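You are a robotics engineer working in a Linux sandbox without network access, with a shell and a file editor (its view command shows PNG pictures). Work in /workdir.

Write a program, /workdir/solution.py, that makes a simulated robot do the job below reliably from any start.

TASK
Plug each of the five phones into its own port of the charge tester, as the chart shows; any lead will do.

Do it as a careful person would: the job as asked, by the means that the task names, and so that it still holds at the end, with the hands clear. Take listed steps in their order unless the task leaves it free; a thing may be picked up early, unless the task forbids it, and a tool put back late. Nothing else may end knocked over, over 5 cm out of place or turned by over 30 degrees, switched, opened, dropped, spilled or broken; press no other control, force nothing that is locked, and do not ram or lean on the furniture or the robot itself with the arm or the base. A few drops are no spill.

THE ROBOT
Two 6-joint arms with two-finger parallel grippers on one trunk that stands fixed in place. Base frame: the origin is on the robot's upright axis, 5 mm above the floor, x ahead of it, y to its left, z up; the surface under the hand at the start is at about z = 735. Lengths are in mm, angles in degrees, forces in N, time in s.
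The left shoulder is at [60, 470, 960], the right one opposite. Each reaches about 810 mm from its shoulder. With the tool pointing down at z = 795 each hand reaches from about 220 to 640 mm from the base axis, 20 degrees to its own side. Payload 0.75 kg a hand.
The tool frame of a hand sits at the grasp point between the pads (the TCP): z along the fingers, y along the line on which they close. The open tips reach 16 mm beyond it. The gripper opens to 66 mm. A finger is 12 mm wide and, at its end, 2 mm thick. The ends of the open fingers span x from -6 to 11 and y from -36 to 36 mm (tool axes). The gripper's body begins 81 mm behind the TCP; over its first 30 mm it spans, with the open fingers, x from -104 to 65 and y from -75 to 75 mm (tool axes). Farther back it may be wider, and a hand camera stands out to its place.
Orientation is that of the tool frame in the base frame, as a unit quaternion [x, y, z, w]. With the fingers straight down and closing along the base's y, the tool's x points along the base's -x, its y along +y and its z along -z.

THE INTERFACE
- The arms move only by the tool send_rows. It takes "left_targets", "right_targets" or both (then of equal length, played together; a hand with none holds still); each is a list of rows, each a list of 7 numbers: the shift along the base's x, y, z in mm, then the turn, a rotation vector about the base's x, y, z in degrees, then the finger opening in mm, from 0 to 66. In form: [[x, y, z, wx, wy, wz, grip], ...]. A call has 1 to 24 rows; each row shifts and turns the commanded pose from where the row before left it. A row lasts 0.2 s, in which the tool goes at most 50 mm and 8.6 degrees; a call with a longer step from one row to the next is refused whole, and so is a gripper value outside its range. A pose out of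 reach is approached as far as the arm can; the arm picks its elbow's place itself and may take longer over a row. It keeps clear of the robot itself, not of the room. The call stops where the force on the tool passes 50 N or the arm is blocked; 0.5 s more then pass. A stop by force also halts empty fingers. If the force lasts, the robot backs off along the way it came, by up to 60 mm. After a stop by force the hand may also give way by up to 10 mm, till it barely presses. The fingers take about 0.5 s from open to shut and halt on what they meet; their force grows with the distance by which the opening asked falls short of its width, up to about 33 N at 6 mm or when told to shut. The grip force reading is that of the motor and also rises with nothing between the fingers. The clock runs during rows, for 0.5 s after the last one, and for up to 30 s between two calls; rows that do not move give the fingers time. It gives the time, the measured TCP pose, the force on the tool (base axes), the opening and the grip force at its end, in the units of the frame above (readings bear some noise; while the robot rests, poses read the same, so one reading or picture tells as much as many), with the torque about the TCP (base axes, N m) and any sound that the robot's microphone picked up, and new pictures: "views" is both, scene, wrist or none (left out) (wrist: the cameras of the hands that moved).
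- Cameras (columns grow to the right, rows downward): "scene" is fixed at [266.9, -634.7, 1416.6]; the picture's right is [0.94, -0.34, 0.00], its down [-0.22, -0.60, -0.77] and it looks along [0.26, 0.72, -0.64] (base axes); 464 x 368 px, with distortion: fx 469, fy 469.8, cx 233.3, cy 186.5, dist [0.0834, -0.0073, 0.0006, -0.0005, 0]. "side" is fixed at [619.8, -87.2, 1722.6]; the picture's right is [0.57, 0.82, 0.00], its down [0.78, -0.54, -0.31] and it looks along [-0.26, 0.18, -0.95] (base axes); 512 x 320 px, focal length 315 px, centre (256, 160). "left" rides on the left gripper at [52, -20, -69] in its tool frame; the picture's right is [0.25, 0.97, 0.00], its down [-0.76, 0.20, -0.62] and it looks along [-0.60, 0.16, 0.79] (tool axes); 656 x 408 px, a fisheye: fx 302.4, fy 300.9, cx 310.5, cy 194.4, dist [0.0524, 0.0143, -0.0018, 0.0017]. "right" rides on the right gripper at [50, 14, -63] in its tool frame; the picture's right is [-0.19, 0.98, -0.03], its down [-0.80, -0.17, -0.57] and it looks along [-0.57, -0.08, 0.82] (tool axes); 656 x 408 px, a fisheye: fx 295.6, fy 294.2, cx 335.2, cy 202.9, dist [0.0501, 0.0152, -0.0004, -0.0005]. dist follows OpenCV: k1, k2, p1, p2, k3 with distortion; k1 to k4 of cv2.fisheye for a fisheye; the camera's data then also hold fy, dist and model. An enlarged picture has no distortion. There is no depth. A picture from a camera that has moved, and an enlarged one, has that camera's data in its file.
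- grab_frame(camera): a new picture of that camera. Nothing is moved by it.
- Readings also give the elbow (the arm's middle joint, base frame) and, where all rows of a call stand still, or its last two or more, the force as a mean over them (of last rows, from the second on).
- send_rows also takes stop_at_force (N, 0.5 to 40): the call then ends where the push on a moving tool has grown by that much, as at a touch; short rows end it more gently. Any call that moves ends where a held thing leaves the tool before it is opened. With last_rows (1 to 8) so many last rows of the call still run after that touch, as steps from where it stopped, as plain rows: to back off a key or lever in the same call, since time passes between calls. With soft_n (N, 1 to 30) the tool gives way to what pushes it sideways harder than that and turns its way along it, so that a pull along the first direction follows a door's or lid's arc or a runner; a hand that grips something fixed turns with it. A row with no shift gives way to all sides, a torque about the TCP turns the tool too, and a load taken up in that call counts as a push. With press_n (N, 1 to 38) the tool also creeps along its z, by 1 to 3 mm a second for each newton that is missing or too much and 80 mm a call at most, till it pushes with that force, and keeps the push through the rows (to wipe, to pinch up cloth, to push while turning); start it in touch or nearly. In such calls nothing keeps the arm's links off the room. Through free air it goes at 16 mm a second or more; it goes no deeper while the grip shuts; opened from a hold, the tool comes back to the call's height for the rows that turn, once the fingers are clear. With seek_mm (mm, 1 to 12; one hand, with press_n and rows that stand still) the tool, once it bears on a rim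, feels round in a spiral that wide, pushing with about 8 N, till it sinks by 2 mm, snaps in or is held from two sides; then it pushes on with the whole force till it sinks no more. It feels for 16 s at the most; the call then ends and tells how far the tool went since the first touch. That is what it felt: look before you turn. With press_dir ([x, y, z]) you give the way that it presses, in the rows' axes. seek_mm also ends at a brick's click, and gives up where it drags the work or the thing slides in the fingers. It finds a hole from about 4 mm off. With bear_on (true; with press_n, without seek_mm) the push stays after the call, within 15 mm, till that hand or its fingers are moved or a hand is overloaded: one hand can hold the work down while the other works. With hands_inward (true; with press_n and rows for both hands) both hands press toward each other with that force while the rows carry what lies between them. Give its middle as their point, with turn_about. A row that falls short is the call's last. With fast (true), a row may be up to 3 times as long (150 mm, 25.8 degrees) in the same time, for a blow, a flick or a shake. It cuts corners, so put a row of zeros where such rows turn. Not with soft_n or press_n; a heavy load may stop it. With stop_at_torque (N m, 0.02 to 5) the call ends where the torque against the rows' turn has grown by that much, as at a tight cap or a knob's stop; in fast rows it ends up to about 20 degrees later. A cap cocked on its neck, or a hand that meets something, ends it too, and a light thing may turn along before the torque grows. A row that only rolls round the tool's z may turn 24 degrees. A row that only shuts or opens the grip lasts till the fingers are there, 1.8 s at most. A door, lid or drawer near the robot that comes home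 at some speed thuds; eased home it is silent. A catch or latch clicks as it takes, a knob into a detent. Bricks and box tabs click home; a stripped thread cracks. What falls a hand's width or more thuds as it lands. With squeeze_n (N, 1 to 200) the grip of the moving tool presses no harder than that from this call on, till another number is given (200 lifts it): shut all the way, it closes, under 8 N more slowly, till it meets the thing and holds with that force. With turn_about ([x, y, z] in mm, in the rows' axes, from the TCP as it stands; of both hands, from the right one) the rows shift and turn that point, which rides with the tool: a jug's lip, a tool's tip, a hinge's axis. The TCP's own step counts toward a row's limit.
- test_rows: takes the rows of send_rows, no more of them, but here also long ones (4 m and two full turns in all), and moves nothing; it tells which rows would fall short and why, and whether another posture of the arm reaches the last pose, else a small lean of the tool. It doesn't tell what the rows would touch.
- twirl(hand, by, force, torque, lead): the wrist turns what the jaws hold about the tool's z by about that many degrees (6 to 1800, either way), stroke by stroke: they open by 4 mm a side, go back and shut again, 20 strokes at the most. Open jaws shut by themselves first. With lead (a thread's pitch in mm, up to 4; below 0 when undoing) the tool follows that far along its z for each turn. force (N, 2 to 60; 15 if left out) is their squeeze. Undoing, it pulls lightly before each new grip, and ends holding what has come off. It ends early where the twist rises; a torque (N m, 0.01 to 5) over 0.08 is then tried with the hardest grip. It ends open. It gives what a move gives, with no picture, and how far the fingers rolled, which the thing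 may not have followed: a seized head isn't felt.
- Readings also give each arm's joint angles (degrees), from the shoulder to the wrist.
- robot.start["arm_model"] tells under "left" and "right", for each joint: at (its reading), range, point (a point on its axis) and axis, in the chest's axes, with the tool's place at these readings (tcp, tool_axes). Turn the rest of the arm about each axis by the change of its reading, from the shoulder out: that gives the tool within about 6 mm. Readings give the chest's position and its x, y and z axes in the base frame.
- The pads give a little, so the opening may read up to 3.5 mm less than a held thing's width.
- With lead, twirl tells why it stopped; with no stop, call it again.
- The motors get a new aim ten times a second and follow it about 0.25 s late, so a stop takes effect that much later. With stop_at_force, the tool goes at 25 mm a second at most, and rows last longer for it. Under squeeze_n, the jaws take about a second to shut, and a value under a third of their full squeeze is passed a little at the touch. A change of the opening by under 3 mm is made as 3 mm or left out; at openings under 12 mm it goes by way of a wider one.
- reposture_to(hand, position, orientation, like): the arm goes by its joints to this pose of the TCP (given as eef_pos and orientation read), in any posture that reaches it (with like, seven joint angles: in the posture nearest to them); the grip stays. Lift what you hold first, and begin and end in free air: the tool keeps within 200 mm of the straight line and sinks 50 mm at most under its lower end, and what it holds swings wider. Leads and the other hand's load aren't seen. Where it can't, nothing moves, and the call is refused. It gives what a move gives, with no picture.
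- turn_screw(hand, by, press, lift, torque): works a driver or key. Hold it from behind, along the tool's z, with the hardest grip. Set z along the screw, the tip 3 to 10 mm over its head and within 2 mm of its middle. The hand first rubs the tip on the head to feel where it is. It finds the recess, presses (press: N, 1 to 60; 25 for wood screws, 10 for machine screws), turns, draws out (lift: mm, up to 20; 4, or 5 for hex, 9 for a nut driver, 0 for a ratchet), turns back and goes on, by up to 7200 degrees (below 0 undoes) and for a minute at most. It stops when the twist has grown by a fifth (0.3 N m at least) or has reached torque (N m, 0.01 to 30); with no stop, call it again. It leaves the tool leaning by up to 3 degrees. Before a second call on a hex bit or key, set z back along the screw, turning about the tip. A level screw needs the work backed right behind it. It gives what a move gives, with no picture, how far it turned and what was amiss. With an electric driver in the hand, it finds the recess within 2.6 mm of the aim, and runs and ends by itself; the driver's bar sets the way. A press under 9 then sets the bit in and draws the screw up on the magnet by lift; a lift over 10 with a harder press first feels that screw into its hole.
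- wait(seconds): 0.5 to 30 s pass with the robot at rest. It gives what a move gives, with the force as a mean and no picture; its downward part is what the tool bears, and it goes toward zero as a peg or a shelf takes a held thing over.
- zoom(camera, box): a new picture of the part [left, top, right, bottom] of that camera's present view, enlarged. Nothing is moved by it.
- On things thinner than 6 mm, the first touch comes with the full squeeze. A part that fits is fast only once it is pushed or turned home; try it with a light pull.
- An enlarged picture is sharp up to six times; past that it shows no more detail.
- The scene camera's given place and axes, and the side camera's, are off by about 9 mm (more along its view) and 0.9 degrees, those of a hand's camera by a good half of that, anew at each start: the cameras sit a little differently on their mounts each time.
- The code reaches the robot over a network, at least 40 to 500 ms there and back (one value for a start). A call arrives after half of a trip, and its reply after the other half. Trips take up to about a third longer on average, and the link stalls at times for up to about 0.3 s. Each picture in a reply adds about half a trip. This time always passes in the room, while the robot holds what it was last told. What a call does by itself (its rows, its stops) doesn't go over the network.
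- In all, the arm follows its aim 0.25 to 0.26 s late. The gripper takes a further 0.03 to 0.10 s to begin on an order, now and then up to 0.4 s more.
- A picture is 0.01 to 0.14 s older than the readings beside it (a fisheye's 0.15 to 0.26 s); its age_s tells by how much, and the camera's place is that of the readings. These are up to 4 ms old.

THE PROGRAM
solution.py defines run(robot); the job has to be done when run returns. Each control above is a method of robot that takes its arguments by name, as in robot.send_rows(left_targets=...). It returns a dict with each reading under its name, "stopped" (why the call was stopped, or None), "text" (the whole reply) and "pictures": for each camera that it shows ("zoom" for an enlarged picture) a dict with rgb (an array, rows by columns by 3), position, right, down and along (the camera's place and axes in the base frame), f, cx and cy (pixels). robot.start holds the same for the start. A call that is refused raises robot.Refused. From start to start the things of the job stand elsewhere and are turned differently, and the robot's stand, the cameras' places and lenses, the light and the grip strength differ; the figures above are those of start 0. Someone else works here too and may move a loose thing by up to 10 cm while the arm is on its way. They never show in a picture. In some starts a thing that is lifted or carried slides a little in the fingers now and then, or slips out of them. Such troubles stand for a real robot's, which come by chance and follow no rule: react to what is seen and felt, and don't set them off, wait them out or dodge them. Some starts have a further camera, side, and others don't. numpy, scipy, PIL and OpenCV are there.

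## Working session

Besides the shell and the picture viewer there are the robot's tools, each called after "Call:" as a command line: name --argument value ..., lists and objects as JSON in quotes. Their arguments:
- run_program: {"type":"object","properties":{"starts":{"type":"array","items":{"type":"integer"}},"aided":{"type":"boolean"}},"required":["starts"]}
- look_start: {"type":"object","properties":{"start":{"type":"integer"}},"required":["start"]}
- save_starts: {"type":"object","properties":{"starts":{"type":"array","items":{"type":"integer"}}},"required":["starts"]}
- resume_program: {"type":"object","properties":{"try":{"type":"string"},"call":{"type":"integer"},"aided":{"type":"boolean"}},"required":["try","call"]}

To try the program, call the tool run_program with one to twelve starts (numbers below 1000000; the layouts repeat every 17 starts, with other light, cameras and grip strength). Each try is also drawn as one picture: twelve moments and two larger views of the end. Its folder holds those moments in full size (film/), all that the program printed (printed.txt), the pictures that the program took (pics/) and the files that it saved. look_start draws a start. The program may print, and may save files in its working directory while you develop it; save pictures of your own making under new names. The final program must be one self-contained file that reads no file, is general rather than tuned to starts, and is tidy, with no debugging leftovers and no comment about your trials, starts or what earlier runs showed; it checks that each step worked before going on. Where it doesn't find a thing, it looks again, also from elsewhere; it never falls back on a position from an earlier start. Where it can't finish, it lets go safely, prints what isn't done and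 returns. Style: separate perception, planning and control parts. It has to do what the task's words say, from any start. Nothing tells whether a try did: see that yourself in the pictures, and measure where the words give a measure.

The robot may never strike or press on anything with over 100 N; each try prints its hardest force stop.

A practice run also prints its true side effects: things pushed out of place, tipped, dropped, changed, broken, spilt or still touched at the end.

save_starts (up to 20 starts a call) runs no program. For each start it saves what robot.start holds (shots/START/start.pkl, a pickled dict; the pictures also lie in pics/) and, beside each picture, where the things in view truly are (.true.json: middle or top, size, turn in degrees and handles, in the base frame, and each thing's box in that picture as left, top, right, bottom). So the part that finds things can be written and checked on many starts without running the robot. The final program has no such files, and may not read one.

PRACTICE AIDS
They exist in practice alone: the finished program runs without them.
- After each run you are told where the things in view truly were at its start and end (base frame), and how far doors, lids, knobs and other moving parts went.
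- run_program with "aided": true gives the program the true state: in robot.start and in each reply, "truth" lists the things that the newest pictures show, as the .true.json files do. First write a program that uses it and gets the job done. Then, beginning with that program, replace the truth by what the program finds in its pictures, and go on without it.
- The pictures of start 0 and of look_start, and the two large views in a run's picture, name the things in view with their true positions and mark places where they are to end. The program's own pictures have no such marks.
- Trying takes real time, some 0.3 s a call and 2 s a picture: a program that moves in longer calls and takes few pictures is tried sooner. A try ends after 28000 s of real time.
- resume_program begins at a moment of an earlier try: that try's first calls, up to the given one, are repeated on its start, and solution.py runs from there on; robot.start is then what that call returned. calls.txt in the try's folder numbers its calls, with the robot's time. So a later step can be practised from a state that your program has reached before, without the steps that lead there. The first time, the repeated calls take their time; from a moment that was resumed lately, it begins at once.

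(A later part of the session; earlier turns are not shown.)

```bash
cd /workdir && cat src/e_plan.py
```

```text
# ======================================================================================================================
# Planning
# ======================================================================================================================

LEANS = (28, 22, 34, 16, 40, 45, 10)
BODY_GRIP, MOST_TILT = -3, 38
COVER_COST, HINDRANCE_COST, OUT_OF_REACH_COST, WIDE_FIRST_COST = 8, 6, 5, 7
REPEAT_COST, MOVE_COST, EARLY_MOVE_COST, REGRIP_COST = 2.5, 1.8, 3, 2


def seen_from(frames, points):
    """The x, y and z of some points in each of some frames."""
    return np.moveaxis((points - frames[..., None, :3, 3]) @ frames[..., :3, :3], -1, 0)


def exposure(frames, cord, doubt, lean=LEANS[0]):
    """How surely, from 0 to 1, a cord passes where the fingers would close on plugs in given poses."""
    x, y, z = seen_from(frames, cord)
    rear = -8 - z.clip(0) * np.tan(np.radians(lean + 11))
    distances = np.hypot(x - np.clip(x, rear, -2), y) - np.interp(z, (0, 10), (4, 10)) - 0.4 * doubt
    return np.clip(1 - distances.min(-1) / doubt, 0, 1)


def meet(lines, others):
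    """Whether each of some lines crosses each of some others, seen from above."""
    return np.array([[KDTree(line[:, :2]).query(other[:, :2])[0].min() < 6 for other in others] for line in lines])


def hanging_course(plug, socket, table):
    """Where a plug's cord will hang once it is plugged in."""
    part = np.linspace(0, 1, 25)[:, None]
    start, bend = apply(socket.frame, [(-31, 0, 0), (-75, 0, 0)])
    course = (1 - part) ** 2 * start + 2 * part * (1 - part) * bend + part ** 2 * plug.pivot
    course[:, 2] = table + sag(np.linalg.norm((course - start)[:, :2], axis=1))
    return course


@dataclass(eq=False)
class Pinch:
    """A way of taking a lying plug by its body or cord. The spot is a pose under the fingers, in the plug's frame."""
    plug: Plug
    part: str
    spot: np.ndarray
    width: float
    lean: float

    def tool(self, frame):
        """The tool's pose while it holds the plug in a given pose."""
        return frame @ self.spot @ hand_pose((0, 0, 0), 0, self.lean)

    def gaps(self):
        """The free room for the fingers to the left and to the right."""
        x, y, _ = apply(inverse(self.spot), self.plug.marks).T
        beside = y[(x > -1.5 - 7 * np.tan(np.radians(self.lean + 11))) & (x < 10.5)]
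        return np.array([np.sort(np.r_[np.abs(beside[beside * side > 0]) - self.width / 2, [16] * 3])[2]
                         for side in (1, -1)])

    @property
    def leeways(self):
        return np.clip((self.gaps - 2.5) / 2, 1.5, 5)

    @property
    def opening(self):
        return self.width + self.leeways.sum()

    @property
    def stance(self):
        """The plug's pose that the hand goes by. It follows only what is too much of a tilt to come right in the grip."""
        plug = self.plug
        if self.part == "cord":
            return plug.flat
        tilts = beyond(np.degrees(np.arcsin(plug.frame[2, [1, 0]])) * (1, -1), (12, 6)).clip(-MOST_TILT, MOST_TILT)
        return (level(plug.place, heading_of(plug.frame)) if plug.perched else plug.flat) @ tilted(*tilts)

    @property
    def landing(self):
        """The tool's pose when the open fingers stand on the table, or just above what the plug rests on."""
        tool = self.tool(self.stance) @ pose((0, self.leeways @ (0.5, -0.5), 0))
        lowest = apply(tool, grid((-2, 8), (-self.opening / 2, self.opening / 2), (16,)))[:, 2].min() - self.plug.table
        return raised(tool, max(-lowest, min(lowest, 2.5)))

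    @property
    def risk(self):
        return np.interp(self.gaps - 4 * (self.part == "cord"), (-1, 1.5, 4, 8), (7, 4, 1.5, 0)).sum()


def body_pinches(plug, leans=LEANS, turns=(0,)):
    return [Pinch(plug, "body", level((along, 0, -plug.half[2]), turn), 2 * plug.half[1], lean)
            for turn in turns for along in (BODY_GRIP, -7, 0) for lean in leans]


def cord_pinches(plug, index):
    place = (*plug.cord[index, :2], plug.table)
    heading = bearing(plug.cord[index - 2] - plug.cord[index + 1])
    return [Pinch(plug, "cord", inverse(plug.flat) @ level(place, heading + turn), 2 * PlugShape.CORD, lean)
            for turn in (0, 180) for lean in (12, 0, 25, 38)]


def shifts(plug, bench):
    """Ways to lay a plug down before the rig. Its cord turns it, and holds it up where it passes over a hanging one.

    Gives the poses to which it is carried, those in which it comes to rest and how unsure each way is.
    """
    rig = bench.rig
    spots = apply(rig.frame, grid(np.arange(-190, -40, 14.0), np.arange(*rig.span, 12.0), (0,)))
    spots[:, 2] = rig.table + plug.half[2]
    for other in rig.sockets:
        if other.lead == plug.colour:
            spots = spots[np.linalg.norm(spots - other.frame[:3, 3], axis=1) < 330]
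    spots, turns = np.repeat(spots, 3, 0), np.tile((0, -20, 20), len(spots))
    before, after = bearing(plug.place - plug.pivot), bearing(spots - plug.pivot)
    headings = after + 0.55 * wrap(heading_of(plug.frame) - before) + 0.12 * wrap(after - before)
    carried, rests = (np.array([*map(level, spots, headings + kept * turns)]) for kept in (1, 0.3))
    pushed = np.linalg.norm(plug.place - plug.pivot) - np.linalg.norm(spots - plug.pivot, axis=1)
    way = np.linalg.norm(spots - plug.place, axis=1)
    doubts = way / 150 + np.abs(turns) / 40 + pushed.clip(0) / 30 + (20 + 30 * plug.perched - way).clip(0) / 5
    for cord in bench.hanging.values():
        x, y, z = seen_from(rests, cord)
        doubts += np.max((z - 4).clip(0) * (np.abs(y) < 8) * np.interp(x, (-110, -60, -10, 0), (0, 1, 1, 0)), 1) / 6
    return carried, rests, doubts


def tows(plug, spot):
    """Ways to drag a plug by a spot of its cord, in the same form. The nearer the spot, the more stiffly it follows."""
    grip = (plug.flat @ spot)[:3, 3]
    length, carried, rests, doubts = np.linalg.norm(plug.place - grip), [], [], []
    back = level((0, 0, 0), bearing(grip - plug.place))
    follows = (0.88, np.interp(length, (45, 100), (1, 0.65)), 0)
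    for turn, way in itertools.product((0, -30, 30, -55, 55, -80, 80), (28, 40, 55, 75)):
        shift = apply(level((0, 0, 0), turn), (way, 0, 0))
        place = plug.flat[:3, 3] + apply(back, shift * follows)
        swing = wrap(bearing(place - plug.pivot) - bearing(plug.place - plug.pivot))
        carried.append(pose(apply(back, shift)) @ plug.flat)
        rests.append(level(place, heading_of(plug.frame) + swing * np.interp(length, (45, 90), (1.1, 0))))
        doubts.append(way / 100 + length / 200 + abs(turn) / 200 + 4 * plug.perched)
    return np.array(carried), np.array(rests), np.array(doubts)


class Room:
    """The room that the table, the fronts of the tester and the racks, and the plugs in them leave for a hand."""
    BODY = Solid(grid((-104, 75), (-75, 75), (-75, -200)))
    BULGES = np.vstack([grid((-104, 70), (-35, 35), (-81,)), grid((-25, 25), (-75, 75), (-81,))])

    def __init__(self, rig):
        across = np.arange(*rig.span, 6.0)
        fronts = [apply(rig.frame, np.c_[behind, across, rig.table - rig.frame[2, 3] + height])
                  for behind, height in (rig.front(across, part) for part in (0.1, 0.4, 0.65, 1))]
        plugs = [apply(socket.frame, grid((-38, -24, -12), (-7, 0, 7), (-4, 4))) for socket in rig.sockets if socket.lead]
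        self.table, self.points = rig.table, np.vstack(fronts + plugs) - grid((0,), (0,), range(0, 45, 7))[:, None]

    def admits(self, arm, tool, opening=26):
        """Whether an arm gets down to a pose without touching anything with its fingers, gripper or camera."""
        fingers = Solid(np.vstack([grid(xs, (-opening / 2 - thick, opening / 2 + thick), (z,))
                                   for xs, thick, z in (((-2, 8), 2, 16), ((-13, 14), 15, -14), ((-25, 25), 35, -81))]))
        points = apply(inverse(tool), self.points)
        return (min(fingers.distance(points).min(), self.BODY.distance(points).min()) > 2
                and apply(tool, self.BULGES)[:, 2].min() > self.table + 5 and arm.model.reaches(raised(tool, 80), tool))


class Crossings:
    """Tells how much the cord of each loose plug, once that is plugged in, would hinder each of the others.

    A wide plug also hinders the slim one of its own lead, which is lighter and is dragged and rolled over by the cord.
    """

    def __init__(self, wishes, rig):
        self.plugs, self.others = list(wishes), 1 - np.eye(len(wishes))
        self.frames = np.array([plug.flat for plug in wishes])
        self.courses = np.array([hanging_course(plug, socket, rig.table) for plug, socket in wishes.items()])
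        self.covers = exposure(self.frames, self.courses[:, None], 18) * self.others
        mouths = np.array([socket.frame @ pose((-25, 0, -20)) for socket in wishes.values()])
        ends = collections.Counter(plug.colour for plug in wishes)
        dragged = np.array([plug.flat @ pose((40 * (ends[plug.colour] > 1), 0, 0)) for plug in wishes])
        near = exposure(mouths, self.courses[:, None], 10) + exposure(dragged, self.courses[:, None], 25)
        ways = np.linspace(self.frames[:, :3, 3], (mouths @ pose((-30, 0, 0)))[:, :3, 3], 30, axis=1)
        hooks = meet(self.courses, [plug.cord for plug in wishes]) * (0.3 + 2 * meet(self.courses, ways))
        self.hindrances = (HINDRANCE_COST * self.covers + (near + hooks) * self.others).sum(1)
        self.hindrances += np.linalg.norm(ways[:, -1] - ways[:, 0], axis=1) / 200
        self.hindrances += [(plug.kind is WIDE) * (1 if rig.holds(plug.colour, SLIM) else WIDE_FIRST_COST) for plug in wishes]

    def outlook(self, prices, plug, rests, awkwardness):
        """What the next plugging would cost with a plug in each of some other poses, and what harm it does there."""
        index = self.plugs.index(plug)
        covered = exposure(rests[:, None], self.courses, 18) * self.others[index]
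        costs = prices + self.hindrances + HINDRANCE_COST * (covered - self.covers[:, index])
        costs += (awkwardness - np.nan_to_num(prices[index], posinf=0)).clip(0)[:, None]
        costs[:, index] = awkwardness + self.hindrances[index]
        cords = np.linspace(rests[:, :3, 3], plug.pivot, 25, axis=1)
        return costs.min(1) + covered.sum(1) + 3 * exposure(self.frames, cords[:, None], 14) @ self.others[index]


@dataclass
class Step:
    """Take a plug and plug it into its socket, or, given a goal for the tool, bring it to rest in a better pose.

    A regrip is a pose to which the plug is turned on the way, and the lean with which it is taken anew there.
    """
    cost: float
    arm: object
    pinch: Pinch
    socket: Socket
    goal: np.ndarray = None
    rest: np.ndarray = None
    regrip: tuple = None

    @property
    def places(self):
        frames = (self.pinch.plug.flat, self.pinch.plug.flat @ self.pinch.spot, self.rest)
        return [frame[:3, 3] for frame in frames if frame is not None]


class Planner:
    def __init__(self, arms, rig, bench, pairs):
        self.arms, self.rig, self.bench, self.pairs = arms, rig, bench, pairs
        self.room = Room(rig)
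        self.servers = {socket: self.find_servers(socket) for socket in rig.sockets}
        self.tried, self.moves, self.bound = collections.defaultdict(list), collections.Counter(), {}

    def find_servers(self, socket):
        """Each (arm, lean) with which a plug gets into a socket."""
        for socket.skew in range(6):
            servers = [(arm, lean) for arm in self.arms for lean in LEANS if arm.model.reaches(
                *(socket.frame @ socket.entry(arm.side) @ hand_pose((x, 0, -4), 0, lean) for x in (-45, -12)))]
            if servers:
                break
        return servers

    def arms_for(self, place):
        return sorted(self.arms, key=lambda arm: -arm.side * place[1])

    def bind(self, colour, socket):
        self.bound[colour] = next(pair for pair in self.pairs if socket in pair)

    def wishes(self):
        """The socket for each loose plug. Leads that are not yet bound go to the phones in the order in which they lie."""
        plugs, leads = self.bench.loose_plugs(), dict(self.bound)
        colours = sorted({plug.colour for plug in plugs} - set(leads))
        pairs = [pair for pair in self.pairs if pair not in leads.values()]

        def way(colour, phone):
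            ends = [plug for plug in plugs if plug.colour == colour]
            middle = np.mean([plug.cord[0] for plug in ends], 0)
            return np.sum((middle - phone.frame[:3, 3]) ** 2) - 1e6 * sum(plug.merit for plug in ends)

        costs = np.reshape([way(colour, phone) for colour in colours for _, phone in pairs], (len(colours), len(pairs)))
        leads.update({colours[i]: pairs[j] for i, j in zip(*linear_sum_assignment(costs))})
        return {plug: socket for plug in plugs for socket in leads.get(plug.colour, ()) if socket.kind is plug.kind}

    def note(self, step):
        """Remember a step, so that it is tried in another way if it comes to nothing."""
        name = str(step.pinch.plug)
        self.tried[name].append((step.places[1], step.arm, step.pinch.lean, step.goal is None))
        self.moves[name] += step.goal is not None

    def cover(self, frames, lean=LEANS[0]):
        return COVER_COST * sum(exposure(frames, cord, 10, lean) for cord in self.bench.hanging.values())

    def price(self, pinch):
        """The risk of a pinch. A wrong cord in the fingers is worst where their opening would not tell of it."""
        spot = raised(pinch.stance @ pinch.spot, 4)
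        crossing = sum(exposure(spot, other.cord, 6) for other in self.bench.loose_plugs() if other is not pinch.plug)
        repeats = sum(np.linalg.norm(place - spot[:3, 3]) < 14 for place, *_ in self.tried[str(pinch.plug)])
        cover = self.cover(spot, pinch.lean) * (2 if pinch.part == "cord" else 1)
        return pinch.risk + cover + 2 * crossing + REPEAT_COST * repeats

    def takers(self, pinches, servers=None):
        """Each (price, arm, pinch) that can be carried out, the safest first."""
        before = [how for _, *how in self.tried[str(pinches[0].plug)]]
        strained = {arm: lean for arm, lean in sorted(servers or (), key=lambda server: -server[1])}
        offers = []
        for pinch in pinches:
            price = self.price(pinch)
            for arm in self.arms_for(pinch.plug.place):
                if servers is None or (arm, pinch.lean) in servers:
                    extra = before.count([arm, pinch.lean, bool(servers)]) + (strained.get(arm) == pinch.lean)
                    offers.append((price + extra, arm, pinch))
        for price, arm, pinch in sorted(offers, key=lambda offer: round(2 * offer[0])):
            if self.room.admits(arm, pinch.landing, pinch.opening):
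                yield price, arm, pinch

    def servers_at(self, rest, socket):
        """Those of a socket's servers that can take a plug in a given pose."""
        return (server for server in self.servers[socket]
                if self.room.admits(server[0], rest @ hand_pose((BODY_GRIP, 0, -4), 0, server[1])))

    def plugging(self, plug, socket):
        """The step that plugs a plug in, with a regrip if no arm can take it as it has to hold it; or None."""
        for price, arm, pinch in self.takers(body_pinches(plug), self.servers[socket]):
            return Step(price, arm, pinch, socket)
        askew = wrap(heading_of(self.rig.frame) - heading_of(plug.frame))
        rests = [plug.flat @ level((0, 0, 0), part * askew) for part in (0, 0.3, 0.6, 0.9)]
        regrips = [(arm, rest, lean) for rest in rests for arm, lean in self.servers_at(rest, socket)]
        for price, taker, pinch in self.takers(body_pinches(plug, (16, 8, 0, -10, -20))) if regrips else ():
            for arm, rest, lean in regrips:
                if arm is taker:
                    return Step(price + REGRIP_COST + 4 * plug.perched, arm, pinch, socket, regrip=(rest, lean))
        return None

    def remoteness(self, frames, socket):
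        """How far poses of a plug are from the easy reach of the arms that serve its socket."""
        excess = np.min([arm.model.span(frames @ hand_pose((BODY_GRIP, 0, -4), 0, lean)) - arm.model.stretch
                         for arm, lean in self.servers[socket]], 0)
        return np.interp(excess, (-65, -45, -15, 400), (0, 0.7, OUT_OF_REACH_COST, OUT_OF_REACH_COST + 16))

    def awkwardness(self, plug, socket, rests):
        """How hard it would be to plug a plug in from each of some poses."""
        marks = self.bench.marks[(plug.off_cord(self.bench.marks) > 6)
                                 & (np.abs(apply(inverse(plug.flat), self.bench.marks) / (26, 14, 99)).max(1) > 1)]
        axes = rests[:, None, :3, 3] + rests[:, None, :3, 0] * np.array([[-12], [0], [8]])
        room = KDTree(marks).query(axes)[0].min(1)
        askew = np.abs(wrap(bearing(rests[:, :, 0]) - heading_of(self.rig.frame))) - 50
        cramped = TrueArm.NEAREST_TO_TRUNK[0] + 90 - rests[:, 0, 3]
        return (np.interp(room, (9, 16, 28), (5, 1.5, 0)) + askew.clip(0) / 30 + cramped.clip(0) / 15
                + self.cover(rests) + self.remoteness(rests, socket))

    def best_way(self, takers, socket, carried, rests, costs, limit=np.inf):
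        """The cheapest of some ways to move a plug that can be carried out, or None if none is below a limit."""
        best = None
        for index in np.argsort(costs):
            for price, arm, pinch in takers:
                cost = costs[index] + price
                if cost < limit and self.room.admits(arm, goal := pinch.tool(carried[index])):
                    if not any(self.servers_at(rests[index], socket)):
                        cost += 3 + max(OUT_OF_REACH_COST - self.remoteness(rests[index], socket), 0)
                    if cost < limit:
                        best, limit = Step(cost, arm, pinch, socket, goal, rests[index]), cost
                    break
        return best

    def movings(self, plug, socket, outlook, limit):
        """Steps that bring a plug to a better pose, by its body or by its cord."""
        spots = sorted((cord_pinches(plug, index) for index in (range(11, 20) if plug.perched else range(3, 16))),
                       key=lambda pinches: self.price(pinches[0]) + np.linalg.norm(pinches[0].spot[:3, 3]) / 100)
        for pinches in [body_pinches(plug, (22, 10, 34, 0, 42), (0, 180))] + spots[:5:2]:
            takers = list(itertools.islice(self.takers(pinches), 7))
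            if takers and takers[0][0] < limit:
                by_cord = pinches[0].part == "cord"
                carried, rests, doubts = tows(plug, pinches[0].spot) if by_cord else shifts(plug, self.bench)
                costs = doubts + outlook(plug, rests, self.awkwardness(plug, socket, rests))
                costs += by_cord * self.cover(carried @ pinches[0].spot @ pose((0, 0, 8)), 0) / 2
                if step := self.best_way(takers, socket, carried, rests, costs, limit):
                    limit = step.cost
                    yield step

    def setting_down(self, arm, pinch, socket):
        """The step that lays a held plug on a free spot, or None."""
        carried, rests, doubts = shifts(pinch.plug, self.bench)
        return self.best_way([(0, arm, pinch)], socket, carried, rests, doubts + self.awkwardness(pinch.plug, socket, rests))

    def next_step(self):
        """Plug in what is safe to take and hinders no other plug. A plug that no arm can plug in from where it lies is
        moved while there is room; others are only moved where that makes the very next plugging much easier."""
        wishes = self.wishes()
        if not wishes:
            return None
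        self.room, crossings = Room(self.rig), Crossings(wishes, self.rig)
        direct = [self.plugging(plug, socket) for plug, socket in wishes.items()]
        doubts = np.interp([plug.merit for plug in wishes], (0.3, 0.4), (4, 0))
        prices = np.array([step.cost if step else np.inf for step in direct]) + doubts
        steps = [replace(step, cost=cost) for step, cost in zip(direct, prices + crossings.hindrances) if step]
        for (plug, socket), plugging, doubt in zip(wishes.items(), direct, doubts):
            extra = doubt + MOVE_COST * (self.moves[str(plug)] + 1 if plugging else self.moves[str(plug)] / 3 - 1)
            extra += EARLY_MOVE_COST * (plug.kind is WIDE and not self.rig.holds(plug.colour, SLIM) and not plugging)
            limit = min([np.inf] + [step.cost for step in steps]) - extra
            if limit > 0.8:
                outlook = functools.partial(crossings.outlook, prices)
                steps += [replace(step, cost=step.cost + extra) for step in self.movings(plug, socket, outlook, limit)]
        return min(steps, key=lambda step: step.cost + 0.3 * (not self.bench.is_fresh(step.places[0])), default=None)
```

```bash
cd /workdir && cat src/d_find.py
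```

```text
# ======================================================================================================================
# Perception: finding things
# ======================================================================================================================

TABLE_GUESS = 737
PHONE_SOCKET_HEIGHT = 39.5
CORD_STEP = 8
ODD_TILTS = ((0, 28, 0), (0, 48, 0), (60, 0, 0), (-60, 0, 0))


def in_sight(view, points, margin=0):
    to_tool = inverse(view.tool)
    hidden = Fingers(view.opening - 2 * margin).hide(apply(to_tool, view.eye), apply(to_tool, points))
    return view.shows(points) & ~hidden


class BehindFingers:
    """A shape, less what the fingers hide of it. What lies beyond the picture's edge counts a little against it."""

    def __init__(self, shape, frame, view):
        self.shape, self.frame, self.view = shape, frame, view

    def outline(self, eye):
        points, tangents, weights = self.shape.outline(eye)
        placed = apply(self.frame, points)
        return points, tangents, weights * np.select([in_sight(self.view, placed), self.view.shows(placed)], [1, 0.01], 0.2)


def find_fingers(views):
    """Where the fingers are seen, in the frame in which the tool is thought to be."""
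    sights = [(view, Fingers(view.opening)) for view in views]
    for view in views:
        view.camera = inverse(view.tool) @ view.camera
    rough = align(sights, np.eye(4), [5, 5, 5, 0, 0, 0, 0], count=500)
    return align(sights, rough.frame, [0.5, 0.5, 0.5, 0.7, 0.7, 0.7, 0])


def find_rims(view, kind, height, headings):
    fits = [align([(view, kind.rim)], frame, [1, 1, 0, 0, 0, 7, 0.07], count=80)
            for frame in scan(view, kind.rim, height, headings, tiles=5, most=20)]
    return [fit for fit in fits if fit.quality > 0.42]


def find_ports(views):
    """Five evenly spaced rims in a row, from left to right, each as (view, place); None if there are none."""
    found = [(view, fit.place) for view in views
             for fit in find_rims(view, WIDE, TABLE_GUESS + Rig.PORT_HEIGHT, [-20, -7, 7, 20])]
    places = np.array([place for _, place in found])
    best, least = None, 7
    for first, last in itertools.permutations(places, 2):
        length = np.linalg.norm(first - last)
        if 3.2 < length / Rig.PORT_PITCH < 5 and first[1] - last[1] > 0.75 * length:
            gaps = np.linalg.norm(np.linspace(first, last, 5)[:, None] - places, axis=2)
            if gaps.min(1).sum() < least:
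                best, least = [found[index] for index in gaps.argmin(1)], gaps.min(1).sum()
    return best


def case_colour(view, frame):
    return np.median(view.colours(apply(frame, grid((0,), (-18, -14, -10, 10, 14, 18), (-2, 0, 2)))), 0)


def find_phones(view, rig):
    """The sockets of phones that lie in line with the ports, each as (place, colour of the case)."""
    found = []
    for fit in find_rims(view, SLIM, rig.table + PHONE_SOCKET_HEIGHT, [heading_of(rig.frame)]):
        behind, across, _ = apply(inverse(rig.frame), fit.place)
        case = case_colour(view, fit.frame)
        mouth = np.median(view.colours(apply(fit.frame, grid((0,), (-3, -1, 1, 3), (-0.7, 0, 0.7)))), 0)
        if abs(behind) < 22 and abs(across) > 100 and case.max() > 1.25 * mouth.max() + 8:
            found.append((fit.place, case))
    return found


def find_socket(view, socket, scale, spread, least=0.7):
    """The fit of a socket near its expected place, or None where too little of it shows."""
    if in_sight(view, apply(socket.frame, socket.kind.rim.lines[0] * 1.2)).mean() < least:
        return None
    shape = BehindFingers(socket.kind.rim, socket.frame, view)
    fit = align([(view, shape)], socket.frame, [0, spread, spread, 0.7, 0, 0, 0.02], scale, count=400)
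    return fit if fit.quality > 0.47 else None


def find_slide(view, socket, scale):
    """How far a phone with an empty socket has slid along its rack."""
    slides = np.arange(-65, 6, 2.5)
    fits = [align([(view, socket.kind.rim)], socket.frame @ pose((slide, 0, 0)), [1, 1.2, 0, 0, 0, 1, 0], scale, count=60)
            for slide in slides]
    merits = [fit.quality + 0.06 * (abs(slide) < 3) for fit, slide in zip(fits, slides)]
    slide = apply(inverse(socket.frame), fits[np.argmax(merits)].place)[0]
    return slide if max(merits) > 0.45 and slide < -3 else 0


def chroma(colour):
    """Hue and saturation as a point in a plane."""
    hue, saturation, _ = cv2.cvtColor(np.float32([[colour]]), cv2.COLOR_RGB2HSV)[0, 0]
    return saturation * np.array([np.cos(np.radians(hue)), np.sin(np.radians(hue))])


def read_chart(view):
    """The colours of the chart's column of five swatches, from the top down; None if it doesn't show."""
    plain = (np.linalg.norm(view.edges(1), axis=2) < 0.25).astype(np.uint8)
    _, labels, stats, middles = cv2.connectedComponentsWithStats(plain, connectivity=4)
    patches = []
    for label in np.flatnonzero((stats[:, 4] > 150) & (stats[:, 4] < 9000)):
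        sides = sorted(cv2.minAreaRect(np.argwhere(labels == label))[1])
        if stats[label, 4] > 0.78 * sides[0] * sides[1] and 1.4 * sides[0] < sides[1] < 4.5 * sides[0]:
            patches.append(label)
    down = -unit(view.camera[2, :2])
    best, least = None, 0.1
    for top, bottom in itertools.permutations(patches, 2):
        span = middles[bottom] - middles[top]
        if unit(span) @ down > 0.8:
            gaps = np.linalg.norm(np.linspace(middles[top], middles[bottom], 5)[:, None] - middles[patches], axis=2)
            column = np.array(patches)[gaps.argmin(1)]
            unevenness = gaps.min(1).max() / np.linalg.norm(span)
            if unevenness < least and stats[column, 4].max() < 2.2 * stats[column, 4].min():
                colours = [np.median(view.rgb[labels == label], 0) for label in column]
                if min(np.linalg.norm(chroma(a) - chroma(b)) for a, b in itertools.combinations(colours, 2)) > 0.1:
                    best, least = colours, unevenness
    return best


def match_colours(swatches, cases):
    """For each swatch, the index of the phone of that colour."""
    costs = [[np.sum((chroma(swatch) - chroma(case)) ** 2) for case in cases] for swatch in swatches]
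    return linear_sum_assignment(costs)[1]


@dataclass(eq=False)
class Plug:
    """A loose plug, as found in a view from above or as measured in two.

    Its marks are the spots near it and its cord where something else lies, in its flat frame.
    """
    kind: Kind
    colour: str
    frame: np.ndarray
    scale: float
    table: float = 0
    merit: float = 0
    view: View = None
    measured: bool = False
    cord: np.ndarray = None
    marks: np.ndarray = None

    @property
    def place(self):
        return self.frame[:3, 3]

    @property
    def half(self):
        return self.kind.plug.half * self.scale

    @property
    def flat(self):
        """The pose that it would have if it lay flat on the table."""
        return level((*self.place[:2], self.table + self.half[2]), heading_of(self.frame))

    @property
    def perched(self):
        """Whether it, or its cord, rests on other cords."""
        return self.place[2] > self.flat[2, 3] + 3

    @property
    def corners(self):
        x, y, z = self.half
        return apply(self.frame, grid((-x - 5, 0, x + 5), (-y, y), (z,)))

    @property
    def footprint(self):
        x, y, _ = self.half
        return apply(self.frame, grid(np.arange(-x, x + 6), np.linspace(-y, y, 14), (0,)))

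    @property
    def pivot(self):
        """The place on the cord round which the plug swings when it is moved."""
        return self.cord[np.linalg.norm(self.cord - self.place, axis=1).argmax()]

    def overlaps(self, other):
        return np.linalg.norm(self.place - other.place) < 11

    def repeats(self, others):
        return any(self.kind is other.kind and self.overlaps(other) for other in others)

    def off_cord(self, points):
        spine = np.vstack([self.place, self.cord])[:, :2]
        return KDTree(np.linspace(spine[:-1], spine[1:], 8).reshape(-1, 2)).query(points[:, :2])[0]

    def __str__(self):
        return f"{self.colour} {self.kind.name} plug"


def table_colour(view, place):
    spots = grid(np.arange(-35, 36, 5), np.arange(-35, 36, 5), (-4,)) + place
    colours = view.colours(spots)[view.shows(spots)]
    return np.median(colours[colours.sum(1) >= np.percentile(colours.sum(1), 40)], 0)


def colour_name(colours, table):
    hue, saturation, value = cv2.cvtColor(np.float32([[np.median(colours, 0) / (table + 1)]]), cv2.COLOR_RGB2HSV)[0, 0]
    if saturation < 0.25 or saturation * value < 0.14:
        return "black" if value < 0.63 else "white"
    names = ("red", "orange", "yellow", "green", "blue", "purple", "pink", "red")
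    return names[np.searchsorted((12, 40, 75, 202, 242, 305, 345), hue)]


def follow_cord(view, start, heights):
    """Points along the cord that leaves a sleeve's end backwards, at given heights, and how clearly it shows."""
    own = np.median(view.colours(apply(start, grid(np.arange(-4, 8), (-0.5, 0.5), (0,)))), 0)
    tolerance = 0.45 * np.linalg.norm(table_colour(view, start[:3, 3]) - own) + 22
    turns = np.array([-32, -21, -12, -5, 0, 5, 12, 21, 32])
    paths, headings, merits = start[None, None, :3, 3], np.array([heading_of(start) + 180]), np.zeros(1)
    for height in heights:
        paths, merits = np.repeat(paths, len(turns), 0), np.add.outer(merits, -(turns / 60) ** 2).ravel()
        headings = np.add.outer(headings, turns).ravel()
        along, across, _ = rotation(np.outer(headings, (0, 0, 1)))[:, None].transpose(3, 0, 1, 2)
        pieces = paths[:, -1:] * (1, 1, 0) + (0, 0, height) + along * np.linspace(2, CORD_STEP, 4)[:, None]
        normals = -doubled(unit(view.project(pieces[:, -1]) - view.project(pieces[:, 0])))[:, None]
        rims = [(sample(view.edges(2), view.project(pieces + across * side)) * normals).sum(2) for side in (1.8, -1.8)]
        likeness = np.exp(-np.sum((view.colours(pieces) - own) ** 2, 2) / tolerance ** 2)
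        gains = np.where(view.shows(pieces, 6), likeness * (0.1 + 2 * np.minimum(*rims).clip(0)),
                         merits[:, None] / paths.shape[1])
        merits = merits + gains.mean(1)
        best = np.argsort(-merits)
        _, distinct = np.unique(np.c_[pieces[best, -1] // 1.5, headings[best] // 10], axis=0, return_index=True)
        best = best[np.sort(distinct)[:150]]
        paths, headings, merits = np.concatenate([paths, pieces[:, -1:]], 1)[best], headings[best], merits[best]
    return paths[0], merits[0] / len(heights)


def sag(lengths):
    """How high a cord hangs above the table at so many mm from a plug that is plugged in."""
    part = np.clip(lengths / 150, 0, 1)
    return 2 + 39 * (1 - part) ** 3 * (1 + 3 * part)


def judge_plug(view, rig, kind, guess, spread, doubt):
    """The plug that fits best near a guess. Its sleeve tells its colour, since its flat top may mirror the light."""
    fit = align([(view, PlainTopped(kind.plug))], guess, spread, rig.scale(kind), count=100)
    x, y, z = kind.plug.half * fit.scale
    table = table_colour(view, fit.place)
    top, sleeve = (colour_name(view.colours(apply(fit.frame, spots)), table)
                   for spots in (grid(np.linspace(3 - x, x - 3, 6), np.linspace(2.5 - y, y - 2.5, 5), (z,)),
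                                 grid(-x - np.arange(2, 9), (-0.8, 0, 0.8), (1,))))
    doubt += 0.12 * (top != sleeve) + 0.06 * (sleeve == "white") + 0.02 * (kind is SLIM)
    return Plug(kind, sleeve, fit.frame, rig.scale(kind), rig.table, fit.quality - doubt, view)


def find_likenesses(view, rig, known, kind, turn=(0, 0, 0)):
    """All that looks like a plug of one kind at one tilt. Known plugs are looked for with care."""
    shape, scale, tilt, odd = PlainTopped(kind.plug), rig.scale(kind), pose(turn=turn), any(turn)
    height = rig.table + kind.plug.height(tilt) * scale
    frames = scan(view, shape, height, range(-180, 180, 10), scale, 4, 25 if odd else 50, tilt)
    guesses = [(frame, 1.5) for frame in frames] + [(level((*plug.place[:2], height), heading_of(plug.frame)) @ tilt, 3)
                                                    for plug in known if plug.kind is kind]
    return [judge_plug(view, rig, kind, frame, [spread, spread, 0, 10 * odd, 6 * odd, 6, 0.015], 0.09 * odd)
            for frame, spread in guesses
            if not rig.covers(frame[:3, 3]) and in_sight(view, Plug(kind, "", frame, scale).corners).all()]


def find_plugs(view, rig, known, missing):
    """The loose plugs in a view, each as both kinds if that is in doubt. Missing kinds are sought at odd tilts too."""
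    candidates = [replace(judge_plug(view, rig, plug.kind, plug.frame, [1, 1, 0, 1, 1, 1, 0], -0.07), measured=True)
                  for plug in known if plug.measured and in_sight(view, plug.corners).all()]
    for sought in [(WIDE,), (SLIM,), *itertools.product(missing, ODD_TILTS)]:
        candidates += find_likenesses(view, rig, known, *sought)
    candidates = [plug for plug in candidates if not rig.holds(plug.colour, plug.kind)]
    plugs = []
    for plug in sorted(candidates, key=lambda plug: -plug.merit):
        least = max([0.26] + [other.merit - 0.1 for other in candidates if other.overlaps(plug)])
        if plug.merit > least and not plug.repeats(plugs):
            spine = view.project(apply(plug.frame, [(-plug.half[0] - 8, 0, 0), (0, 0, 0)]))
            neck, middle = view.on_level(spine, rig.table + 4)
            plug.cord, merit = follow_cord(view, level(neck, bearing(middle - neck)), [rig.table + 2.5] * 20)
            plug.merit += 0.25 * min(merit - 0.8, 0.15)
            plugs += [plug] * int(plug.merit > 0.28)
    return plugs


def find_marks(view, rig):
    """The spots of the table at which something narrow lies, and for each how far it may be a shadow's fringe."""
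    shrink = 1.5 * np.linalg.norm(view.on_level(view.centre, rig.table) - view.eye) / view.focal
    image = cv2.GaussianBlur(cv2.resize(view.rgb, None, fx=shrink, fy=shrink, interpolation=cv2.INTER_AREA), (0, 0), 0.7)
    broad, thin = (cv2.getStructuringElement(cv2.MORPH_ELLIPSE, (n, n)) for n in (35, 11))
    ground = cv2.medianBlur(image.astype(np.uint8), 75) + np.float32(1)
    share = image / np.minimum(cv2.morphologyEx(image, cv2.MORPH_CLOSE, broad) + 1, 1.1 * ground)
    grey = image.mean(2)
    contrast = cv2.morphologyEx(image / ground, cv2.MORPH_GRADIENT, np.ones((3, 3))).max(2)
    coloured = (share.min(2) < 0.72 * share.max(2)) & (np.ptp(share, axis=2) > 0.15) & (contrast > 0.2)
    bright = (grey > 1.07 * cv2.morphologyEx(grey, cv2.MORPH_OPEN, thin)) & (grey > 0.97 * ground.mean(2))
    plain = cv2.morphologyEx(np.uint8(bright | (share.max(2) < 0.52)), cv2.MORPH_OPEN, np.ones((2, 2)))
    mask = coloured | plain & (contrast > 0.07)
    _, labels, stats, _ = cv2.connectedComponentsWithStats(mask)
    rows, columns = np.nonzero(mask & (stats[labels, 4] > 60))
    spots = view.on_level(np.c_[columns, rows] / shrink - 0.5, rig.table + 2)
    keep = in_sight(view, spots, 1) & ~rig.covers(spots, 3)
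    return spots[keep], np.where(coloured[rows, columns], 1.8, 3)[keep]


class Bench:
    """What is known of the loose plugs and of all else that lies on the table."""

    def __init__(self, rig):
        self.rig, self.candidates, self.mistaken = rig, [], []
        self.marks, self.watched, self.hanging = np.zeros((0, 3)), [], {}

    def trace_hanging(self, view):
        for socket in self.hanging:
            if in_sight(view, apply(socket.frame, grid((-22, -36), (0,), (0,)))).all():
                heights = self.rig.table + sag(CORD_STEP * np.arange(1, 25))
                cord, merit = follow_cord(view, socket.frame @ pose((-31, 0, 0)), heights)
                if merit > 0.5 and view.shows(cord[:11]).all():
                    self.hanging[socket] = cord

    def missing_kinds(self):
        found = [plug.kind for plug in self.loose_plugs() if plug.merit > 0.33 and plug.frame[2, 2] > 0.95]
        return [kind for kind in (WIDE, SLIM)
                if found.count(kind) < sum(socket.kind is kind and not socket.lead for socket in self.rig.sockets)]

    def take_in(self, view, place, missing):
        seated = [view.on_level(view.project(apply(socket.frame, (-13, 0, 0))), self.rig.table + 4) for socket in self.hanging]
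        plugs = [plug for plug in find_plugs(view, self.rig, self.candidates, missing)
                 if all(np.linalg.norm(plug.place - spot) > 10 for spot in seated)]
        marks, fringes = find_marks(view, self.rig)
        for plug in plugs:
            plug.merit -= 0.08 * sum(plug.repeats([other]) for other in self.mistaken)
            distances, to_plug = plug.off_cord(marks), inverse(plug.frame)
            near = (distances > 2.6 + fringes) & (distances < 32)
            spots = apply(to_plug, marks[near])
            own = np.any([part.hides(apply(to_plug, view.eye) / plug.scale, spots / plug.scale, fringes[near])
                          for part in plug.kind.plug.parts], 0)
            others = [other.footprint for other in plugs if not other.overlaps(plug) and other.merit > 0.4]
            plug.marks = apply(inverse(plug.flat), np.vstack([marks[near][~own], *others]))
        central = [plug for plug in plugs if np.linalg.norm(plug.place - place) < 100]
        kept = [old for old in self.candidates if np.linalg.norm(old.place - place) > (
            100 if in_sight(view, old.corners).all() else 30)]
        self.candidates = []
        for plug in central + sorted(kept + plugs, key=lambda plug: -plug.merit):
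            if plug.merit > 0.2 and not plug.repeats(self.candidates):
                self.candidates.append(plug)
        self.marks = np.vstack([self.marks[~in_sight(view, self.marks)], marks[::4]]
                               + [plug.footprint[::2] for plug in plugs])
        self.trace_hanging(view)
        self.watched.append(place)

    def is_fresh(self, place):
        """Whether a place was looked at from above since anything was last touched."""
        return any(np.linalg.norm((place - other)[:2]) < 50 for other in self.watched)

    def loose_plugs(self):
        """The likeliest candidates for the ends of each lead that are not plugged in."""
        plugs = []
        for colour in sorted({plug.colour for plug in self.candidates}):
            ends = [plug for plug in self.candidates if plug.colour == colour and not self.rig.holds(colour, plug.kind)]
            pairs = [(a, b) for a, b in itertools.combinations(ends, 2) if a.kind is not b.kind and not a.overlaps(b)]
            plugs += max([(), *zip(ends), *pairs], key=lambda some: sum(max(end.merit - 0.25, 0.01) ** 2 for end in some))
        return plugs


def fit_plug(views, plug, frame, spread):
    sights = [(view, BehindFingers(plug.kind.plug, frame, view)) for view in views]
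    return align(sights, frame, spread, plug.scale)


def best_fit(views, plug, guesses):
    return max((fit_plug(views, plug, guess, [2.5, 2.5, 3, 12, 9, 6, 0]) for guess in guesses),
               key=lambda fit: fit.quality)


def find_lying_plug(views, plug, spread):
    """A loose plug's pose in close views; None if it doesn't show.

    One that rests on cords is not where it was thought to be, but somewhere on the line along which it was seen.
    """
    fit = fit_plug(views, plug, plug.frame, spread)
    if fit.quality < 0.56:
        pixel = plug.view.project(plug.place)
        guesses = [level(plug.view.on_level(pixel, plug.flat[2, 3] + rise), heading_of(plug.frame)) @ tilted(roll, pitch)
                   for rise, roll, pitch in grid((2, 9, 17, 25), (0, -35, 35, -75, 75), (0, -22, 22, 45))]
        rough = best_fit([plug.view, views[-1]], plug, guesses)
        other = fit_plug(views, plug, rough.frame, [0.7, 0.7, 0.3, 1, 1, 1, 0])
        if other.quality > max(fit.quality + 0.04, 0.42):
            fit = other
    return fit.frame if fit.quality > 0.35 else None


def find_held_plug(view, plug, hold):
    """A held plug's pose in the tool's frame, near the one that it had; None if it doesn't show."""
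    best, most = None, 0.38
    for ahead, pitch in ((0, 0), (0, -9), (0, 9), (4, 0), (-4, 0), (0, -20), (0, 20)):
        guess = view.tool @ hold @ pose((ahead, 0, 0), (0, pitch, 0))
        fit = fit_plug([view], plug, guess, [1.2, 0.3, 0.8 if ahead or pitch else 0.35, 0.8, 2.5, 0.8, 0])
        merit = fit.quality - 0.015 * np.sqrt(np.linalg.norm(difference(fit.frame, view.tool @ hold)))
        if merit > most:
            best, most = inverse(view.tool) @ fit.frame, merit
        if most > 0.55:
            break
    return best


class Noseless:
    """The shape of a plug that is plugged in."""

    def __init__(self, shape):
        self.shape = shape

    def outline(self, eye):
        outline = self.shape.outline(eye)
        return tuple(part[outline[0][:, 0] < self.shape.half[0] + 0.2] for part in outline)


def find_seated_plug(view, socket, scale):
    """The pose of the front of a plug's body in the frame of its socket, or None if the socket is empty."""
    front = pose((socket.kind.plug.half[0] * scale, 0, 0))
    best, most = None, 0.33
    for out, turn, droop in ((0, 0, 0), (4, 0, 4), (4, 12, 4), (4, -12, 4)):
        guess = socket.frame @ pose((-out, 0, 0), (0, -droop, turn)) @ inverse(front)
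        spread = [2, 1, 0.5, 1, 2, 4, 0.005] if out else [1.5, 0.8, 0.25, 1, 1, 1, 0.005]
        fit = align([(view, Noseless(socket.kind.plug))], guess, spread, scale)
        merit = fit.quality - 0.05 * (out > 0)
        if merit > most:
            best, most = inverse(socket.frame) @ fit.frame @ front, merit
    return best


def find_stray_plug(views, socket, scale):
    """The same for a plug that hangs twisted in the mouth, or has dragged its phone out."""
    plug = Plug(socket.kind, socket.lead, socket.frame, scale)
    front = pose((plug.half[0], 0, 0))
    ways = grid(np.arange(4, 75 if socket.kind is SLIM else 15, 6), (0, -18, 18), (0, -45, 45))
    fit = best_fit(views, plug, [socket.frame @ level((-out, -turn / 12, -out / 20), turn) @ tilted(roll, -6)
                                 @ inverse(front) for out, turn, roll in ways])
    return inverse(socket.frame) @ fit.frame @ front if fit.quality > 0.42 else None


def is_home(seat, presses):
    """Whether a plug sits deep and straight. The more often it has been pressed home, the less is left to the eye."""
    return seat is not None and seat[0, 3] > -0.8 - 0.5 * min(presses, 3) and abs(heading_of(seat)) < 5.5 + presses
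```

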